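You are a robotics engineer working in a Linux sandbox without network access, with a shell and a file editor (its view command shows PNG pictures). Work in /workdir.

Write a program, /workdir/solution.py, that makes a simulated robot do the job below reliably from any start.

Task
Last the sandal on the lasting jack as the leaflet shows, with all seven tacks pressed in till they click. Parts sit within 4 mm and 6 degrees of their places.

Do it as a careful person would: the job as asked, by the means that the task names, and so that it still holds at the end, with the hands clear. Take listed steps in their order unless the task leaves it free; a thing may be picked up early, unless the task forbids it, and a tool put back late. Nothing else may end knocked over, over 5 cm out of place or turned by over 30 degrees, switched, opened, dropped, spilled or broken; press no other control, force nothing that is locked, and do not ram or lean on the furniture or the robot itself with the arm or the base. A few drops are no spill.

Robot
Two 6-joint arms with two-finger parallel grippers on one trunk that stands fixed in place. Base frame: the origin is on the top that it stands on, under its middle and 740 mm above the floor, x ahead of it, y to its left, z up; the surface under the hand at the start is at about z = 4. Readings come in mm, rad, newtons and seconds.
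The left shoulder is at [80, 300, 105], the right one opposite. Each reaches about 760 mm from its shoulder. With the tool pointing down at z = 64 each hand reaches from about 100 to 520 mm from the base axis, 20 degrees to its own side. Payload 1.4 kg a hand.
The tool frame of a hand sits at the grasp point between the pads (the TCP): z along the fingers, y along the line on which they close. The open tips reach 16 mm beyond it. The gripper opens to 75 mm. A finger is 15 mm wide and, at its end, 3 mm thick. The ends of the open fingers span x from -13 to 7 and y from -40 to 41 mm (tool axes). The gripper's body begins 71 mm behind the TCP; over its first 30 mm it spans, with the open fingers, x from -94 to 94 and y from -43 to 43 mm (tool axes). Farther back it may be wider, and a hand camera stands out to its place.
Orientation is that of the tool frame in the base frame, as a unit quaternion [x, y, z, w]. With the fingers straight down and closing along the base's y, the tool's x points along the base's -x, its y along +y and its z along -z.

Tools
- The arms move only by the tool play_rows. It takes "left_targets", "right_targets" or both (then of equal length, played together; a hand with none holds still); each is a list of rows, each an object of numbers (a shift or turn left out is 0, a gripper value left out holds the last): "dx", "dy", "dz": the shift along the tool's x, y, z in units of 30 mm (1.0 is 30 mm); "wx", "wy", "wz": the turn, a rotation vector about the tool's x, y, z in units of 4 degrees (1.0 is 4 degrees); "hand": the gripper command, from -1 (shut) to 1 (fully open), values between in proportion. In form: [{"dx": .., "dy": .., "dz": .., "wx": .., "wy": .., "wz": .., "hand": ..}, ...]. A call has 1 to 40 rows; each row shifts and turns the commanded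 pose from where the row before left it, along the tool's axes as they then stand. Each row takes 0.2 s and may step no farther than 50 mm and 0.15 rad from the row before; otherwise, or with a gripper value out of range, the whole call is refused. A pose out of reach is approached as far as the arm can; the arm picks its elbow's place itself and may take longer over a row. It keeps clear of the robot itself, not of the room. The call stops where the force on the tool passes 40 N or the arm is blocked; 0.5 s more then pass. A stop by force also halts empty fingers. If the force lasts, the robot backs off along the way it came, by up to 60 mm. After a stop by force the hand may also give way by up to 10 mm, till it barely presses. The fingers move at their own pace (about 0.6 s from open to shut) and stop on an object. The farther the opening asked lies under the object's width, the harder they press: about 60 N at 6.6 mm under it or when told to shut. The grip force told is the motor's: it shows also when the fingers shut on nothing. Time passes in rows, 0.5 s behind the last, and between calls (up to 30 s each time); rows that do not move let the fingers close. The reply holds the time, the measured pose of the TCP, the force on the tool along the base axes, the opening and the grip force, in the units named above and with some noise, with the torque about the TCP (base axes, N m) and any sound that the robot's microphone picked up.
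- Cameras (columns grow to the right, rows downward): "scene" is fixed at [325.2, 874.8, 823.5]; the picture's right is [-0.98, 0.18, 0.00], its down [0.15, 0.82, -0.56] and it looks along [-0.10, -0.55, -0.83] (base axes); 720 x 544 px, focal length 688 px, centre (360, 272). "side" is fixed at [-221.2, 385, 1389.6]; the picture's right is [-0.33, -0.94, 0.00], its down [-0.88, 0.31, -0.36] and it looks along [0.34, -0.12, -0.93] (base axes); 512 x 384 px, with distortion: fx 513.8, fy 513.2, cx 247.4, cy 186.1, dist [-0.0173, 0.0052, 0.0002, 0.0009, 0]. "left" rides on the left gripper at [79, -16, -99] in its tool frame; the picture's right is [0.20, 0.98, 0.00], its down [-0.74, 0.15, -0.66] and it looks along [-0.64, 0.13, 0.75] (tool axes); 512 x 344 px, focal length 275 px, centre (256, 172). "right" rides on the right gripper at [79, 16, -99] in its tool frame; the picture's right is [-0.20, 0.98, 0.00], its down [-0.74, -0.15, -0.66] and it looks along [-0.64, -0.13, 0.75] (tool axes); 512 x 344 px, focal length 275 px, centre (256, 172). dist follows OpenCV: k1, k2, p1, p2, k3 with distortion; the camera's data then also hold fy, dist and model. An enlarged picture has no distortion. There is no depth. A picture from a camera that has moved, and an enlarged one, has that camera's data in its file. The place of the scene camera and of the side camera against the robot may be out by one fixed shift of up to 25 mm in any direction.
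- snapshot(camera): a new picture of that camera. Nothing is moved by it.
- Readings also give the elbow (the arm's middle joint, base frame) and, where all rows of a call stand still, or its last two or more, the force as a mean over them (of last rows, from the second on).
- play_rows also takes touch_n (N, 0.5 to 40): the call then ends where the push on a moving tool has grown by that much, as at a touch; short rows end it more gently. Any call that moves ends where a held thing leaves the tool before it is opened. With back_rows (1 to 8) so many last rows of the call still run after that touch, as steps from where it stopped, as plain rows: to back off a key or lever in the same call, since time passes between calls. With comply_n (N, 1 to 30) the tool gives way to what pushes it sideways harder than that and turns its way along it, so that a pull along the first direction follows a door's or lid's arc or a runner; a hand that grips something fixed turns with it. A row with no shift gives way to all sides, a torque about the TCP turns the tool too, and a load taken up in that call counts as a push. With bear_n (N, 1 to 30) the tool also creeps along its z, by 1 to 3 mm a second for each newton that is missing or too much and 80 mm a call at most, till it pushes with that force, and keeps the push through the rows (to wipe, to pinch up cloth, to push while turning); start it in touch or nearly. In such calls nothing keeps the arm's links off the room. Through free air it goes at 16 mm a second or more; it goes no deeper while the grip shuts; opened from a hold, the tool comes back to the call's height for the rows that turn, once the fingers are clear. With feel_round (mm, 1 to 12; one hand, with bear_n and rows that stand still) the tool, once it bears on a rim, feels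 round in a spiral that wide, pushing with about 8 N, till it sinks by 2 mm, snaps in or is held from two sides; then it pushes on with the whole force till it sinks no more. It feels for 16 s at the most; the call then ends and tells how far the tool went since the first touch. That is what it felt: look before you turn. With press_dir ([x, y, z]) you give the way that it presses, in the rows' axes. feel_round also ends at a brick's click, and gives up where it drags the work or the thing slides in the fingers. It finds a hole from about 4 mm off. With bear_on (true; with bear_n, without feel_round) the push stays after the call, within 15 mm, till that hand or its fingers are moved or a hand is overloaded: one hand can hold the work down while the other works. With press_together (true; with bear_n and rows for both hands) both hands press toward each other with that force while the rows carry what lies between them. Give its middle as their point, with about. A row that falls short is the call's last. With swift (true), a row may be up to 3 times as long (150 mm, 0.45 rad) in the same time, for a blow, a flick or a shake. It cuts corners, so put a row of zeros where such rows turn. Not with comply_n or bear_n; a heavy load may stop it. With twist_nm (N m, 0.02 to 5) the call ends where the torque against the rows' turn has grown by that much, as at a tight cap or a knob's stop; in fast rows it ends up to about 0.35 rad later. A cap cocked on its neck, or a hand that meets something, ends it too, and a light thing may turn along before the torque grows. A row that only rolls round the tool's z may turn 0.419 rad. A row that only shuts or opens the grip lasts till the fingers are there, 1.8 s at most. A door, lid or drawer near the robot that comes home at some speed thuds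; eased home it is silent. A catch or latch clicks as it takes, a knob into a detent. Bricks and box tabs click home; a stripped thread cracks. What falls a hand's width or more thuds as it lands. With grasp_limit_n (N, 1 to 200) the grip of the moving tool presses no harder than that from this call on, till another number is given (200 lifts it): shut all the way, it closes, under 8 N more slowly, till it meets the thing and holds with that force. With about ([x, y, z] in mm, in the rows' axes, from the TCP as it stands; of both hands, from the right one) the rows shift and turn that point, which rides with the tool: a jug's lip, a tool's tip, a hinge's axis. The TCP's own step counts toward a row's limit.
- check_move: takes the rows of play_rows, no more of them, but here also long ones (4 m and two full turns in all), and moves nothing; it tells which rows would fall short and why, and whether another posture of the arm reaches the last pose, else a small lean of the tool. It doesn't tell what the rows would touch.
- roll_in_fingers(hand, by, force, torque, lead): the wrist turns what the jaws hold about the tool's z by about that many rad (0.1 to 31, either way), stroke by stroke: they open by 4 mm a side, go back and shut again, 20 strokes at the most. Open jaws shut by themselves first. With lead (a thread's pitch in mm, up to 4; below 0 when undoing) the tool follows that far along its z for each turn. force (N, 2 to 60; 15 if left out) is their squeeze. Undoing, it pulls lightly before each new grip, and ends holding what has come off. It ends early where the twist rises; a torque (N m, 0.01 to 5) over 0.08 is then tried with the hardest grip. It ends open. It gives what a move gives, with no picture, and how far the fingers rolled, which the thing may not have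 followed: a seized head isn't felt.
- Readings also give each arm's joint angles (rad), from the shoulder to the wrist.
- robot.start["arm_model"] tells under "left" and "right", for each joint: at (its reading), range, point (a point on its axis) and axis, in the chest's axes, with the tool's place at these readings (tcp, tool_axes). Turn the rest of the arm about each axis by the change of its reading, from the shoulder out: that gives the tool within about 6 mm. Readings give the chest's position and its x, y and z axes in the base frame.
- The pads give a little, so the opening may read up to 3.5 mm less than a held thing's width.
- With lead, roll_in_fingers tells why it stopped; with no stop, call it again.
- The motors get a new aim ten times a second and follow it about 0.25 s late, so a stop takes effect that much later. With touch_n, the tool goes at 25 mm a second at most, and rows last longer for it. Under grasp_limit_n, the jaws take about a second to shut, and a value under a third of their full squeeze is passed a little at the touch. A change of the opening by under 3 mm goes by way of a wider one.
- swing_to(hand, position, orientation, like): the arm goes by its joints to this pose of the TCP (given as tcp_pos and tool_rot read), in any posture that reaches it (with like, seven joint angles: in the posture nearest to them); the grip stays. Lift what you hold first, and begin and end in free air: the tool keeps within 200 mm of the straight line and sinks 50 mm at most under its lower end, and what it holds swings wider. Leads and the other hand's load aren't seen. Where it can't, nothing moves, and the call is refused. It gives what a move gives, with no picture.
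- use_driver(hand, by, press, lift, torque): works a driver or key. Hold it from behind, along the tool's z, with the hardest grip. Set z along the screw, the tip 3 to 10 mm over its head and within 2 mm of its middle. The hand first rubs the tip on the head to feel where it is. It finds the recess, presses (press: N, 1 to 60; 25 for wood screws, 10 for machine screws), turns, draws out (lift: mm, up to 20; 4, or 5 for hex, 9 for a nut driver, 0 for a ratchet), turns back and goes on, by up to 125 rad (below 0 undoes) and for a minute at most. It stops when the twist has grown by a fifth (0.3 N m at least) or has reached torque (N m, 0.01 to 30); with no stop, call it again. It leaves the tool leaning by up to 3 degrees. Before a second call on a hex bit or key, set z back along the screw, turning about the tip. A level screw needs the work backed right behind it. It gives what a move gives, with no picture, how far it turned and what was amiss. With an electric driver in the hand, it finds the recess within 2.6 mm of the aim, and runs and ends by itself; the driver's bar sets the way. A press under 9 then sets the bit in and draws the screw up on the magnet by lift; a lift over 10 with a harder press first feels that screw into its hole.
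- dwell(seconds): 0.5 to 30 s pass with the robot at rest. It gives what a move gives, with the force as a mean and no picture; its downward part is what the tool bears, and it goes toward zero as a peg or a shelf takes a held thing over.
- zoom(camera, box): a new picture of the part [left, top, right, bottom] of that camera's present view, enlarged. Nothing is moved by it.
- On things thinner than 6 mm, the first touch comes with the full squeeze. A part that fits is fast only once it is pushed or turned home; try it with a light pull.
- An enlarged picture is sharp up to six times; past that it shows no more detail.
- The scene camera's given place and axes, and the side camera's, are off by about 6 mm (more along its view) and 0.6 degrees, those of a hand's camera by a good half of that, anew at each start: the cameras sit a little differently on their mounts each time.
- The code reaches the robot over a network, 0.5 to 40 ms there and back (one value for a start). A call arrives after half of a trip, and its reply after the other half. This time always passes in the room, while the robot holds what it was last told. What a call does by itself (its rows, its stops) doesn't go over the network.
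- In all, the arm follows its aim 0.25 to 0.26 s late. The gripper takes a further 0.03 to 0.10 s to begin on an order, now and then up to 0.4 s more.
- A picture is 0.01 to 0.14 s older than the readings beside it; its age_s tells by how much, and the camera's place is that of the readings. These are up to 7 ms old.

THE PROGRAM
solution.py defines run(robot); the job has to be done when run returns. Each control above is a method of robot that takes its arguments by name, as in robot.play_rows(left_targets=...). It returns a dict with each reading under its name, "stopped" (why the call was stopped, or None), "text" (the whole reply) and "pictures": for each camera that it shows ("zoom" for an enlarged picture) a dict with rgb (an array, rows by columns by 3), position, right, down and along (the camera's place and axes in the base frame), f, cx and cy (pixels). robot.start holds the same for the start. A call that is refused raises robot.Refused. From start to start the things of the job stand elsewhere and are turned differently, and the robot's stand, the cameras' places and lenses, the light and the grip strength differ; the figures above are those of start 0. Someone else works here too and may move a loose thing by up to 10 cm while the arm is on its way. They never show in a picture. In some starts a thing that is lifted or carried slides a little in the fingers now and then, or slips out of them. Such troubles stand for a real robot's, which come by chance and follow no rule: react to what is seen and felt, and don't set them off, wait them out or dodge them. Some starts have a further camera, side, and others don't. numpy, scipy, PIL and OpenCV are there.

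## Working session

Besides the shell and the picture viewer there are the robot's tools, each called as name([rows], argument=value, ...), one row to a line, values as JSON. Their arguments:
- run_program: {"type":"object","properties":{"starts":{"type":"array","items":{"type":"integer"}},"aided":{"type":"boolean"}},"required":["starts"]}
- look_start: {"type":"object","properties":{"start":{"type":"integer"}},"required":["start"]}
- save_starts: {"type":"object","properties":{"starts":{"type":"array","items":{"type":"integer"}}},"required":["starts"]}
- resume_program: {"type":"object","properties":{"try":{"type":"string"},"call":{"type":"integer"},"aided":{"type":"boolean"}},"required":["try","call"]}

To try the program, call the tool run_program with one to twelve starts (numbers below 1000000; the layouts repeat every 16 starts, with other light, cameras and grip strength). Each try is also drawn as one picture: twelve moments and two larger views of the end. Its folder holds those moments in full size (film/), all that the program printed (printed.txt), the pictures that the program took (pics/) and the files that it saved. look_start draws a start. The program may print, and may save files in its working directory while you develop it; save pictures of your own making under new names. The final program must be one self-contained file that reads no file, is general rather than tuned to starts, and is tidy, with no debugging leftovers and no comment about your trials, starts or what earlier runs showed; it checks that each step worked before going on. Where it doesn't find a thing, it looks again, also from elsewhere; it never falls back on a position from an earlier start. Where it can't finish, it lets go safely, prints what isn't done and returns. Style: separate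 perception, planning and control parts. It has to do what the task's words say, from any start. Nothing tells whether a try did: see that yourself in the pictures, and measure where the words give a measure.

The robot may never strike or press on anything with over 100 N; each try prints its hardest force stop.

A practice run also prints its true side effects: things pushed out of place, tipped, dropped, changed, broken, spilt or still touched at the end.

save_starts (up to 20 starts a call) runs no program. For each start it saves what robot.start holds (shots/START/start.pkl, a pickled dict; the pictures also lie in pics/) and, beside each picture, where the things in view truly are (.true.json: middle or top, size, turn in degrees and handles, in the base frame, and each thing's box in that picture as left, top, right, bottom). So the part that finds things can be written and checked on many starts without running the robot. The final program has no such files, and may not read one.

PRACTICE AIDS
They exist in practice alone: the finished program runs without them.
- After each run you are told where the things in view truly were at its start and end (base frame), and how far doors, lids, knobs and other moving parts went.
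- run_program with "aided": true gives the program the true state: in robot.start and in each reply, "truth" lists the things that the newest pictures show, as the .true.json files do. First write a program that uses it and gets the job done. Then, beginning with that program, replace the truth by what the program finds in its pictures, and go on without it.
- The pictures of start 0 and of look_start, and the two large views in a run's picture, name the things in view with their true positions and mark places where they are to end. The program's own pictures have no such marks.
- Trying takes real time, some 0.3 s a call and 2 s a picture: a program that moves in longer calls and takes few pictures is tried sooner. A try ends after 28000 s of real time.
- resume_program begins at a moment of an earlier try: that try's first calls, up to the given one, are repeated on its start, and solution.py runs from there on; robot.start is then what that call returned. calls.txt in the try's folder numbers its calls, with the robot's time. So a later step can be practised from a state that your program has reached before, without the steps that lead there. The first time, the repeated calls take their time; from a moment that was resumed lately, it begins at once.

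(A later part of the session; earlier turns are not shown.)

```bash
cd /workdir; ls runs | tail -20; wc -l src/*.py
```

```text
047_start32
047_start33
047_start34
047_start35
047_start36
047_start37
047_start38
047_start41
047_start43
047_start44
047_start45
047_start46
049_start32
049_start33
049_start34
049_start35
049_start36
049_start38
049_start44
049_start45
   184 src/a_geom.py
    96 src/b0_mesh.py
   142 src/b1_parts.py
   151 src/b2_grasps.py
   286 src/c1_calib.py
   197 src/c2_fit.py
   286 src/c3_search.py
   200 src/d1_room.py
   694 src/d2_transfer.py
   320 src/e_arm.py
   141 src/f_look.py
   204 src/g_hands.py
   480 src/h_job.py
  3381 total
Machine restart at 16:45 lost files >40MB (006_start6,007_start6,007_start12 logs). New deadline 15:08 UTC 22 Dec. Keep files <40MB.
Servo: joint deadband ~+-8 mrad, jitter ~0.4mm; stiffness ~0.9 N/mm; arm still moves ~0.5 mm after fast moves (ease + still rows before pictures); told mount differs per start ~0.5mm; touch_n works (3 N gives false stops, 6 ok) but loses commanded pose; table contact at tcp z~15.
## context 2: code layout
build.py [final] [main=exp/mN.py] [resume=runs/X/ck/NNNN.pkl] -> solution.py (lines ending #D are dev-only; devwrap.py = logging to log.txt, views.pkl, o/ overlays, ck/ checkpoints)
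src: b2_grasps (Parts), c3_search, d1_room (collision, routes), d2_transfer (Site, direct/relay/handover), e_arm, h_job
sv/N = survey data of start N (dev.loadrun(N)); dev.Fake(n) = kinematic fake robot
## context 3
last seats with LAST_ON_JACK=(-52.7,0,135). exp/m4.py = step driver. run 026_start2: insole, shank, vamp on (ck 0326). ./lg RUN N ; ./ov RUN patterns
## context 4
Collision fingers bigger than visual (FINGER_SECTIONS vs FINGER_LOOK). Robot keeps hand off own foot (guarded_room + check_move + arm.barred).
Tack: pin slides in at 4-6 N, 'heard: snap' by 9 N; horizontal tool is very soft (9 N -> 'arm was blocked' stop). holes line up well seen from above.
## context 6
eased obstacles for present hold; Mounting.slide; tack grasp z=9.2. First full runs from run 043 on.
```

```bash
cd /workdir; cat src/h_job.py
```

```text
# ======================================================================
# Control: bringing a held thing to its place, by sight
# ======================================================================

class Mounting:
    """A held thing on its way onto the jack or the last (the base). The other arm watches from the side.

    Poses of the thing, and the focus (the points that matter most once it is in place), are in the base's frame.
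    """

    def __init__(self, job, work, place, focus, border):
        self.job, self.scene, self.work, self.thing, self.arm = job, job.scene, work, work.arm.held, work.arm
        self.shape, self.base = self.scene.base_for(self.thing)
        self.way = inv(self.base) @ work.way
        self.focus, self.border = np.array(focus, float), border
        self.views, self.offsets, self.touched = [], {}, False
        self.own = apply(inv(self.way[-1] if place is None else place), focus)
        self.along = X if self.thing.part in SLIDING else Z

    def tool(self, T):
        """The tool pose that gives the thing this pose on the base."""
        return self.base @ T @ inv(self.arm.in_hand)

    def miss(self, T):
        """How far the thing's points of the focus are from where the pose T puts them."""
        return apply(inv(self.base) @ self.thing.pose, self.own) - apply(T, self.own)

    def look(self, arm):
        return arm.look(np.r_[apply(self.base, self.focus), apply(self.thing.pose, self.own)], self.border)

    def look_from_both(self):
        return [self.look(arm) for arm in (self.arm.partner, self.arm) if not arm.parked]

    def measure_afresh(self, reach, goal):
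        """Measures from the sides that tell most, for a thing that is next lined up at the goal.

        These pictures are kept, since one side alone tells little of depth. After a touch they count for the base only.
        """
        watcher, self.views, self.touched = self.arm.partner, [], False
        tools = np.array([self.arm.pose, self.tool(goal), self.tool(self.way[-1])])
        focus = apply(self.base @ goal, self.own)
        for q in plan_watch(self.scene, watcher, (self.shape, self.base), focus, tools, self.base[:3, :3] @ self.along):
            if joint_span(q, watcher.q) > 1:
                offset = self.offsets.get(watcher.hand.stand, np.eye(4))
                self.job.go(watcher, q, OPEN)
                self.offsets[watcher.hand.stand] = offset
            self.views.append(self.look(watcher))
        self.views.append(self.look(self.arm))
        self.fit([], reach)

    def measure(self):
        self.fit(self.look_from_both(), 3)

    def fit(self, fresh, reach):
        """Updates the poses of the base and of the thing in the fingers; they may be off by about reach (mm)."""
        arm, part, views, found = self.arm, self.thing.part, self.views + fresh, []
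        for reach, slipped in ((reach, self.touched), (reach + 6, bool(fresh))):
            offsets, sigma = dict(self.offsets), (reach / 9 if slipped else 1) * np.array([4, 1.5, 4, 0.05, 0.15, 0.05])
            bodies = [Body(self.shape, self.base, (4, 4, 3, 0.012, 0.012, 0.03)),
                      Body(part.mesh, arm.in_hand, sigma, arm.name, self.views if slipped else ())]
            base, held = fit_shapes(bodies, views, reach, samples=450, offsets=offsets)
            say("  measured %d %.2f %.2f | %.2f %.2f" % (len(views), base.support, base.seen, held.support, held.seen), "base", (apply(inv(self.base) @ base.pose, self.focus) - self.focus).mean(0).round(1), (rotvec(inv(self.base) @ base.pose) / DEG).round(1), "held", (apply(held.pose, self.own) - apply(arm.in_hand, self.own)).mean(0).round(1), (rotvec(held.pose @ inv(arm.in_hand)) / DEG).round(1), base.slips.get(arm.partner.hand.stand))  #D
            for view in fresh or views:  #D
                draw("m", view, [(self.shape, base.drawn[view]), (part.mesh, held.drawn[view])])  #D
            base.support *= self.scene.may_bear(part, base.pose)
            found.append((base.support + held.support - 0.1 * len(found), base, held, offsets))
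            if min(base.support, held.support) > 0.6:
                break
        _, base, held, self.offsets = max(found, key=lambda fit: fit[0])
        if base.support < 0.45:
            raise Trouble(f"the place for the {part.name} is not where it was")
        if held.support < 0.45:
            raise Trouble(f"the {part.name} is not held as it should be")
        self.base = base.pose
        arm.hold(self.thing, held.pose)
        if part is not LAST:
            self.scene.move_assembly(base.pose)

    def come_near(self):
        self.job.reach(self.arm, self.tool(self.way[0]))
        self.measure_afresh(8, self.way[1])

    def line_up(self, T, within=0.5):
        """Moves the thing freely to a pose, and corrects it by sight."""
        self.arm.move([self.tool(T)], 8)
        for _ in range(3):
            self.settle(T, within)
            if self.touched:
                self.measure_afresh(4, T)
            else:
                self.measure()
            miss = self.miss(T)
            say("  lined up", miss.round(1).tolist())  #D
            if np.linalg.norm(miss - 0.7 * np.outer(miss @ self.along, self.along), axis=1).max() < 1.6 * within:
                return
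        self.settle(T, within)

    def settle(self, T, within, **options):
        point = apply(self.arm.in_hand, self.own.mean(0))
        self.arm.settle(self.tool(T), point, within, self.base[:3, :3] @ self.along, **options)

    def go_on(self, poses, step=4):
        """Moves the thing on through poses, where it may touch. Returns how far it stays from the last one."""
        self.touched = True
        self.arm.move([self.tool(T) for T in poses], step, free=False)
        say("  short", self.miss(poses[-1]).round(1).tolist(), (rotvec(inv(self.base @ poses[-1]) @ self.thing.pose) / DEG).round(1), self.arm.force)  #D
        return self.miss(poses[-1]).mean(0)

    def thread(self, above, depth, circles=(0.8, 1.4, 2.0)):
        """Lowers the thing from a pose by a depth at which holes and pins have met.

        Where it is held up, it feels round in circles; if that fails, it is lifted and tried again a little aside.
        """
        inside = shifted(above, -depth * Z)
        for aside in np.r_[[0 * Z, 0 * Z], 1.2 * compass(4)]:
            self.line_up(shifted(above, aside))
            short = self.go_on([shifted(inside, aside)])
            for radius in circles:
                if short[2] > 1.7:
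                    short = self.go_on(shifted(inside, aside + radius * compass(8)[np.r_[0:8, 0]]), 1.0)
            self.measure()
            miss = self.miss(inside)
            say("  threaded", miss.round(1).tolist())  #D
            if miss[:, 2].max() < 2.2 and np.linalg.norm(miss[:, :2], axis=1).max() < 3:
                return
        raise Trouble(f"the {self.thing.part.name} does not go on")

    def slide(self, place):
        """Slides the thing along the sole to its place. Where it catches, it goes back and on again at another height."""
        for lift in (1.5, 0.5, 2.6, 1.5):
            along = self.miss(place).mean(0)[0]
            for share in (1, 0.5, 0) if abs(along) > 20 else (1, 0):
                short, sideways, _ = self.go_on([shifted(place, [share * along, 0, lift])], 6)
                if abs(sideways) > 5:
                    raise Trouble(f"the {self.thing.part.name} is pushed aside")
            if short * np.sign(along) < 3:
                return
            self.go_on([shifted(place, [short + 6 * np.sign(along), 0, lift])])
        raise Trouble(f"the {self.thing.part.name} does not slide home")

    def press_in(self, entry):
        """Presses the held tack in. Its tip enters the tab's hole, which lies aside by the entry, and draws that along.

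        Where the tip is held up, the tack is lifted, measured and tried again a little aside.
        """
        arm, seat = self.arm, shifted(self.way[-1], -2 * Z)
        for aside in np.r_[[0 * Z, 0 * Z], 1.8 * compass(4)]:
            self.line_up(shifted(self.way[1], entry + aside), 0.4)
            height = 12.2 + self.go_on([shifted(seat, entry + aside + 12.2 * Z)])[2]
            self.settle(shifted(seat, aside + height * Z), 0.6, tries=3, free=False)
            arm.snapped, aim = False, aside + 9 * Z
            for force, highest in ((4, np.inf), (6.5, 8.5), (9.5, np.inf)):
                bend = arm.press([self.tool(shifted(seat, aim))], arm.in_hand[:3, 3], -force * Z)
                miss = self.miss(seat)[0]
                say("  pressed", force, miss.round(1), round(bend, 1), arm.force, arm.snapped)  #D
                if arm.snapped:
                    return
                if miss[2] + bend > highest:
                    break
                aim = miss - 3 * Z
            else:
                return
            arm.relax()
        raise Trouble("the tack does not go in")

    def release(self, rest):
        """Lets go of the thing, which is to settle in the pose rest. Returns the pose in which it is then seen."""
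        guesses = [rest, inv(self.base) @ self.thing.pose]
        self.job.let_go(self.arm, self.work)
        self.thing.pose, self.border = self.base @ rest, self.border + 10
        seen = self.scene.inspect(self.thing, guesses, self.views + self.look_from_both(), self.views, self.offsets)
        if seen is None:
            self.job.seek_again(self.thing)
            raise Trouble(f"the {self.thing.part.name} has not stayed where it was put")
        return seen


# ======================================================================
# The job
# ======================================================================

def laid_flat(T, z):
    return pose([T[0, 3], T[1, 3], z], rot(Z * math.atan2(T[1, 0], T[0, 0])))


def misfit(T, place, points):
    """By how much the pose T has these points off their places, at the most: sideways and in height.

    Nothing can lie lower than its place, so half of that is put down to the measurement.
    """
    off = apply(T @ inv(place), points) - points
    return np.linalg.norm(off[:, :2], axis=1).max(), np.maximum(off[:, 2], -off[:, 2] / 2).max()


def tab_holes(part):
    return np.array([(x, y, TAB_TOP) for x, y in HOLES[part.name] if y])


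class Job(Handling):
    MOST_TRIES = 12

    def __init__(self, robot):
        super().__init__(robot)
        self.tries, self.pushes, self.cleared = collections.Counter(), collections.Counter(), False
        self.heard, self.clicked = set(), set()     # the holes at which a tack has been heard to click, and is known to be home

    def mount_last(self, last):
        work = self.fetch(last, goal_site(self.scene, last, pose()))
        checkpoint(self, "last held")  #D
        mounting = Mounting(self, work, None, [(-19.5, 0, 61), (19.5, 0, 61)], 75)
        mounting.come_near()
        mounting.thread(mounting.way[1], 10, ())
        for z in (17, 6, 0):
            mounting.go_on([shifted(LAST_ON_JACK, z * Z)])
        seen = mounting.release(LAST_ON_JACK)
        sideways, height = misfit(seen, LAST_ON_JACK, apply(LAST_ON_JACK, [(30, 0, -40), (110, 20, 0), (110, -20, 0)]))
        say("  verdict", sideways, height)  #D
        last.placed = bool(sideways < 4.5 and height < 3.5)

    def mount_sheet(self, thing):
        place, pins = PLACES[thing.part], np.array([(x, 0, 8) for x in PINS])
        work = self.fetch(thing, goal_site(self.scene, thing, place))
        checkpoint(self, thing.part.name + " held")  #D
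        mounting = Mounting(self, work, None, pins, 60 if thing.part is INSOLE_PART else 35)
        mounting.come_near()
        mounting.thread(mounting.way[1], 8)
        rest = laid_flat(mounting.way[-1], place[2, 3])
        seen = mounting.release(rest)
        say("  verdict", misfit(seen, rest, pins), misfit(seen, rest, apply(rest, thing.part.corners)))  #D
        if max(misfit(seen, rest, pins)) < 2.5 and max(misfit(seen, rest, apply(rest, thing.part.corners))) < 6:
            thing.pose, thing.placed = self.scene.thing(LAST).pose @ place, True

    def hang(self, thing):
        """Slides a strap or the heel piece onto the last, as far as the hold allows."""
        place = PLACES[thing.part]
        work = self.fetch(thing, goal_site(self.scene, thing, place))
        checkpoint(self, thing.part.name + " held")  #D
        mounting = Mounting(self, work, place, tab_holes(thing.part), 45)
        say("  way", mounting.way[:, :3, 3].round(1).tolist())  #D
        mounting.come_near()
        mounting.line_up(mounting.way[1], 0.7)
        mounting.go_on(mounting.way[2:], 6)
        mounting.measure()
        if abs(mounting.miss(mounting.way[-1]).mean(0)[1]) > 6:
            raise Trouble(f"the {thing.part.name} is pushed aside")
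        if gap(mounting.way[-1], place)[0] < 1:
            mounting.along = Z
            mounting.line_up(shifted(place, 1.0 * Z))
        mounting.release(laid_flat(inv(mounting.base) @ thing.pose, TAB_TOP))

    def slide_home(self, thing):
        """Takes a strap or the heel piece where it hangs on the last, and slides it to its place."""
        place = PLACES[thing.part]
        plan = plan_direct(self.arms, *slide_sites(self.scene, thing, place))
        if plan is None:
            raise Trouble(f"no hand can slide the {thing.part.name} home")
        _, take, work = plan
        try:
            if not self.close_on(thing, take):
                raise Trouble(f"the {thing.part.name} is not held as it should be")
            mounting = Mounting(self, work, place, tab_holes(thing.part), 45)
            mounting.measure_afresh(5, place)
            mounting.slide(place)
            mounting.along = Z
            mounting.line_up(shifted(place, 1.0 * Z))
        except Trouble:
            if take.arm.held:
                self.let_go(take.arm, take)
            raise
        mounting.release(laid_flat(inv(mounting.base) @ thing.pose, TAB_TOP))

    def mount_piece(self, thing):
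        """One stage in bringing a strap or the heel piece to its place. The more tries it has had, the less it must be true."""
        last, place = self.scene.thing(LAST), PLACES[thing.part]

        def within(sideways, height):
            off = misfit(inv(last.pose) @ thing.pose, place, tab_holes(thing.part))
            say("  verdict", np.round(off, 1))  #D
            return thing in self.scene.lying() and off[0] < sideways and off[1] < height

        tolerance = min(1.0 + 0.3 * self.tries[thing.part, None], 3.0)
        if not within(90, 9):
            self.hang(thing)
        elif not within(tolerance - 0.5, 2.5):
            self.slide_home(thing)
        if within(tolerance, 2.5):
            thing.pose, thing.placed = last.pose @ laid_flat(inv(last.pose) @ thing.pose, TAB_TOP), True

    def choose_tack(self, goal):
        """The tack in a hand, or else the one that is best got to the goal."""
        tacks = self.scene.loose(TACK)
        held = [arm.held for arm in self.arms if arm.held in tacks]
        plans = [] if held else [plan_direct(self.arms, pick_site(self.scene, tack), goal) for tack in tacks]
        say("  tack costs", [plan and round(plan[0], 1) for plan in plans])  #D
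        return held[0] if held else tacks[np.argmin([(plan[0] if plan else 20) + 3 * len(t.missed) for plan, t in zip(plans, tacks)])]

    def tab_offset(self, piece, hole, mounting):
        """By how much a hole of a strap or the heel piece lies aside of its place."""
        last = self.scene.thing(LAST)
        seen = self.scene.inspect(piece, [inv(last.pose) @ piece.pose], mounting.views, (), mounting.offsets)
        flat = laid_flat(inv(last.pose) @ piece.pose, TAB_TOP)
        off = (apply(flat @ inv(PLACES[piece.part]), [*hole, 0]) - [*hole, 0]) * [1, 1, 0]
        say("  tab offset", off.round(1))  #D
        piece.pose, mounting.shape = last.pose @ flat, self.scene.assembly()
        if (seen is None or np.linalg.norm(off) > 3.5) and not self.tacked(piece):
            piece.placed = False
            raise Trouble(f"the {piece.part.name} has shifted")
        return off

    def tacked(self, thing):
        """Whether a thing is held by a tack that is home, or is one."""
        if thing.part is TACK:
            return any(self.scene.tack_at(hole) is thing for hole in self.clicked)
        return any(thing.part is INSOLE_PART or hole[1] and hole in HOLES.get(thing.part.name, []) for hole in self.clicked)

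    def judge_tack(self, tack, hole, seen):
        """Notes whether a tack that is seen in this pose on the last stands in its hole, and whether it is home."""
        off = seen[:3, 3] - tack_place(hole)[:3, 3]
        say("  verdict", off.round(1), hole in self.heard)  #D
        tack.placed = bool(np.linalg.norm(off[:2]) < 3.5 and seen[2, 2] > 0.97)
        if tack.placed and off[2] < 1.3 + 0.5 * self.pushes[hole] and (hole in self.heard or self.pushes[hole] > 1):
            self.clicked.add(hole)
            tack.pose = self.scene.thing(LAST).pose @ tack_place(hole)

    def set_tack(self, part, hole):
        """Presses a tack into one of the holes that go with a part. A tack that is stuck there is drawn out first."""
        place = tack_place(hole)
        tack = self.scene.tack_at(hole)
        if tack:
            tack.placed, self.pushes[hole] = False, 0
        goal = goal_site(self.scene, tack or self.scene.loose(TACK)[0], place)
        tack = tack or self.choose_tack(goal)
        work = self.fetch(tack, goal)
        checkpoint(self, "tack held")  #D
        mounting = Mounting(self, work, None, [apply(place, -TACK_PIN * Z)], 34)
        mounting.come_near()
        mounting.press_in(0.6 * self.tab_offset(self.scene.thing(part), hole, mounting) if hole[1] else 0 * Z)
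        try:
            seen = mounting.release(shifted(mounting.way[-1], -0.5 * Z))
        finally:
            self.heard |= {hole} if work.arm.snapped else set()
        self.judge_tack(tack, hole, seen)

    def push_home(self, tack, hole):
        """Presses on a tack that stands in its hole with the shut fingertips."""
        tack.placed, last = True, self.scene.thing(LAST)
        work = next(iter(push_site(self.scene, tack).all(self.arms)), None)
        if work is None:
            raise Trouble("no hand can press on the tack")
        arm, on_last = work.arm, inv(last.pose) @ work.way[-1] @ work.grasp.pose
        self.reach(arm, shifted(last.pose @ on_last, -30 * work.direction), 0)
        fit = fit_shape(self.scene.assembly(), last.pose, [arm.look(tack.middle[None], 45)], 6, (4, 4, 2, 0.01, 0.01, 0.02))
        if fit.support < 0.45:
            raise Trouble("the last is not where it was")
        self.scene.move_assembly(fit.pose)
        tool, point = last.pose @ on_last, apply(inv(work.grasp.pose), (TACK_HEAD + 3) * Z)
        arm.move([tool], 8)
        arm.settle(tool, point, 0.8)
        arm.snapped = False
        for force in (4, 9, 15, 22):
            arm.press([shifted(arm.pose, -5 * Z)], point, -force * Z)
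            say("  pushed", force, (arm.pose[:3, 3] - tool[:3, 3]).round(1), arm.force, arm.snapped)  #D
            if arm.snapped:
                break
        arm.back_out()
        self.pushes[hole] += 1
        seen = tack_place(hole)
        if arm.snapped:
            self.heard.add(hole)
        else:
            seen = self.scene.inspect(tack, [inv(last.pose) @ tack.pose, seen], self.view_closely(tack.middle, 20))
        if seen is None:
            tack.placed = False
            self.seek_again(tack)
        else:
            self.judge_tack(tack, hole, seen)

    def clear_the_way(self):
        """Sets aside what lies where the mounted last would keep the hands from it."""
        for thing in self.scene.lying():
            if thing.part is not LAST and thing in self.scene.things and under_the_work(self.scene, thing):
                self.set_aside(thing)
        self.cleared = True

    def audit(self):
        """Looks whether all that was put in place is still there; what is not counts as loose or as lost."""
        last, views = self.scene.thing(LAST), self.view_sandal()
        seat = self.scene.jack @ LAST_ON_JACK
        fits = [fit_shape(self.scene.assembly(), T, views, reach, (5, 5, 3, 0.02, 0.02, 0.04), [(JACK, self.scene.jack)])
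                for T, reach in ((last.pose, 4), (seat, 5), (seat, 10))]
        whole = max(fits, key=lambda fit: fit.support + self.scene.may_bear(INSOLE_PART, fit.pose))
        say("  audit", round(whole.support, 2), dpose(last.pose, whole.pose), dpose(seat, whole.pose))  #D
        self.scene.move_assembly(whole.pose if self.scene.may_bear(INSOLE_PART, whole.pose) else seat)
        for thing in [t for t in self.scene.things if t.placed and not self.tacked(t)]:
            part, before = thing.part, thing.pose
            fit = fit_shape(part.mesh, before, views, 3, (3, 3, 1.5, 0.02, 0.02, 0.05), self.scene.blockers(thing))
            colour = np.mean([shade(part, fit.pose, view, LAST) for view in views])
            say("  audit", part.name, round(fit.support, 2), round(fit.seen, 2), round(colour, 2), dpose(before, fit.pose))  #D
            if thing is last:
                if max(fit.support, whole.support) < 0.3:
                    raise Trouble("the last is not where it was")
            elif fit.seen > 0.3 and (fit.support < 0.42 or colour < -0.1 or gap(before, fit.pose)[0] > 3):
                thing.placed = False
                self.seek_again(thing)

    def steps_left(self):
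        """The leaflet's steps that are not done: a part, and the hole if a tack is to go through it."""
        placed = [thing.part for thing in self.scene.things if thing.placed]
        return [(part, hole) for part in PLACES for hole in [None] * (part not in placed) + HOLES.get(part.name, [])
                if hole not in self.clicked]

    def do_step(self, part, hole):
        say("STEP", part.name, hole, self.tries[part, hole])  #D
        needed = TACK if hole else part
        for arm in self.arms:
            if arm.held and arm.held.part is not needed:
                self.set_aside(arm.held)
        standing = hole and self.scene.tack_at(hole)
        if standing and self.pushes[hole] < 3:
            self.push_home(standing, hole)
        elif not (standing or self.scene.loose(needed)) or len(self.scene.lost) > self.sought:
            self.find_missing(needed)
            report(self)  #D
        elif not self.cleared:
            self.clear_the_way()
        elif hole:
            self.tries[part, hole] += 1
            self.set_tack(part, hole)
        else:
            self.tries[part, hole] += 1
            mount = self.mount_last if part is LAST else self.mount_piece if part in SLIDING else self.mount_sheet
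            mount(self.scene.thing(part))

    def take_bearings(self, setbacks):
        """After a setback, or if something was heard to fall, puts the hands in order and checks the sandal."""
        if setbacks or any(arm.thudded for arm in self.arms):
            self.recover(afresh=setbacks > 1)
            for arm in self.arms:
                arm.thudded = False
            if any(thing.placed for thing in self.scene.things):
                self.audit()

    def do(self):
        """Works through the steps. After a setback a step is tried again."""
        setbacks = []
        while self.steps_left() and max(len(setbacks), self.tries[self.steps_left()[0]]) < self.MOST_TRIES:
            try:
                self.take_bearings(len(setbacks))
                self.do_step(*self.steps_left()[0])
                if not self.steps_left():
                    self.audit()
                setbacks = []
            except (Trouble, self.robot.Refused) as trouble:
                say("TROUBLE", trouble)  #D
                setbacks.append(trouble)
            checkpoint(self, "after step")  #D
        if self.steps_left():
            raise setbacks[-1] if setbacks else Trouble("a part does not come to its place")

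    def withdraw(self):
        """Lays down what the hands still hold, and takes them clear."""
        with contextlib.suppress(Trouble):
            self.recover(afresh=True)
        for arm in self.arms + self.arms:
            if not arm.parked:
                with contextlib.suppress(Trouble):
                    self.park(arm)


def run(robot):
    job = Job(robot)
    try:
        job.survey()
        job.do()
    except (Trouble, robot.Refused) as trouble:
        left = [f"the tack at {hole} mm" if hole else f"the {part.name}" for part, hole in job.steps_left()]
        print(f"Stopped, as {trouble}. Not in place: {', '.join(left)}.")
    job.withdraw()
```

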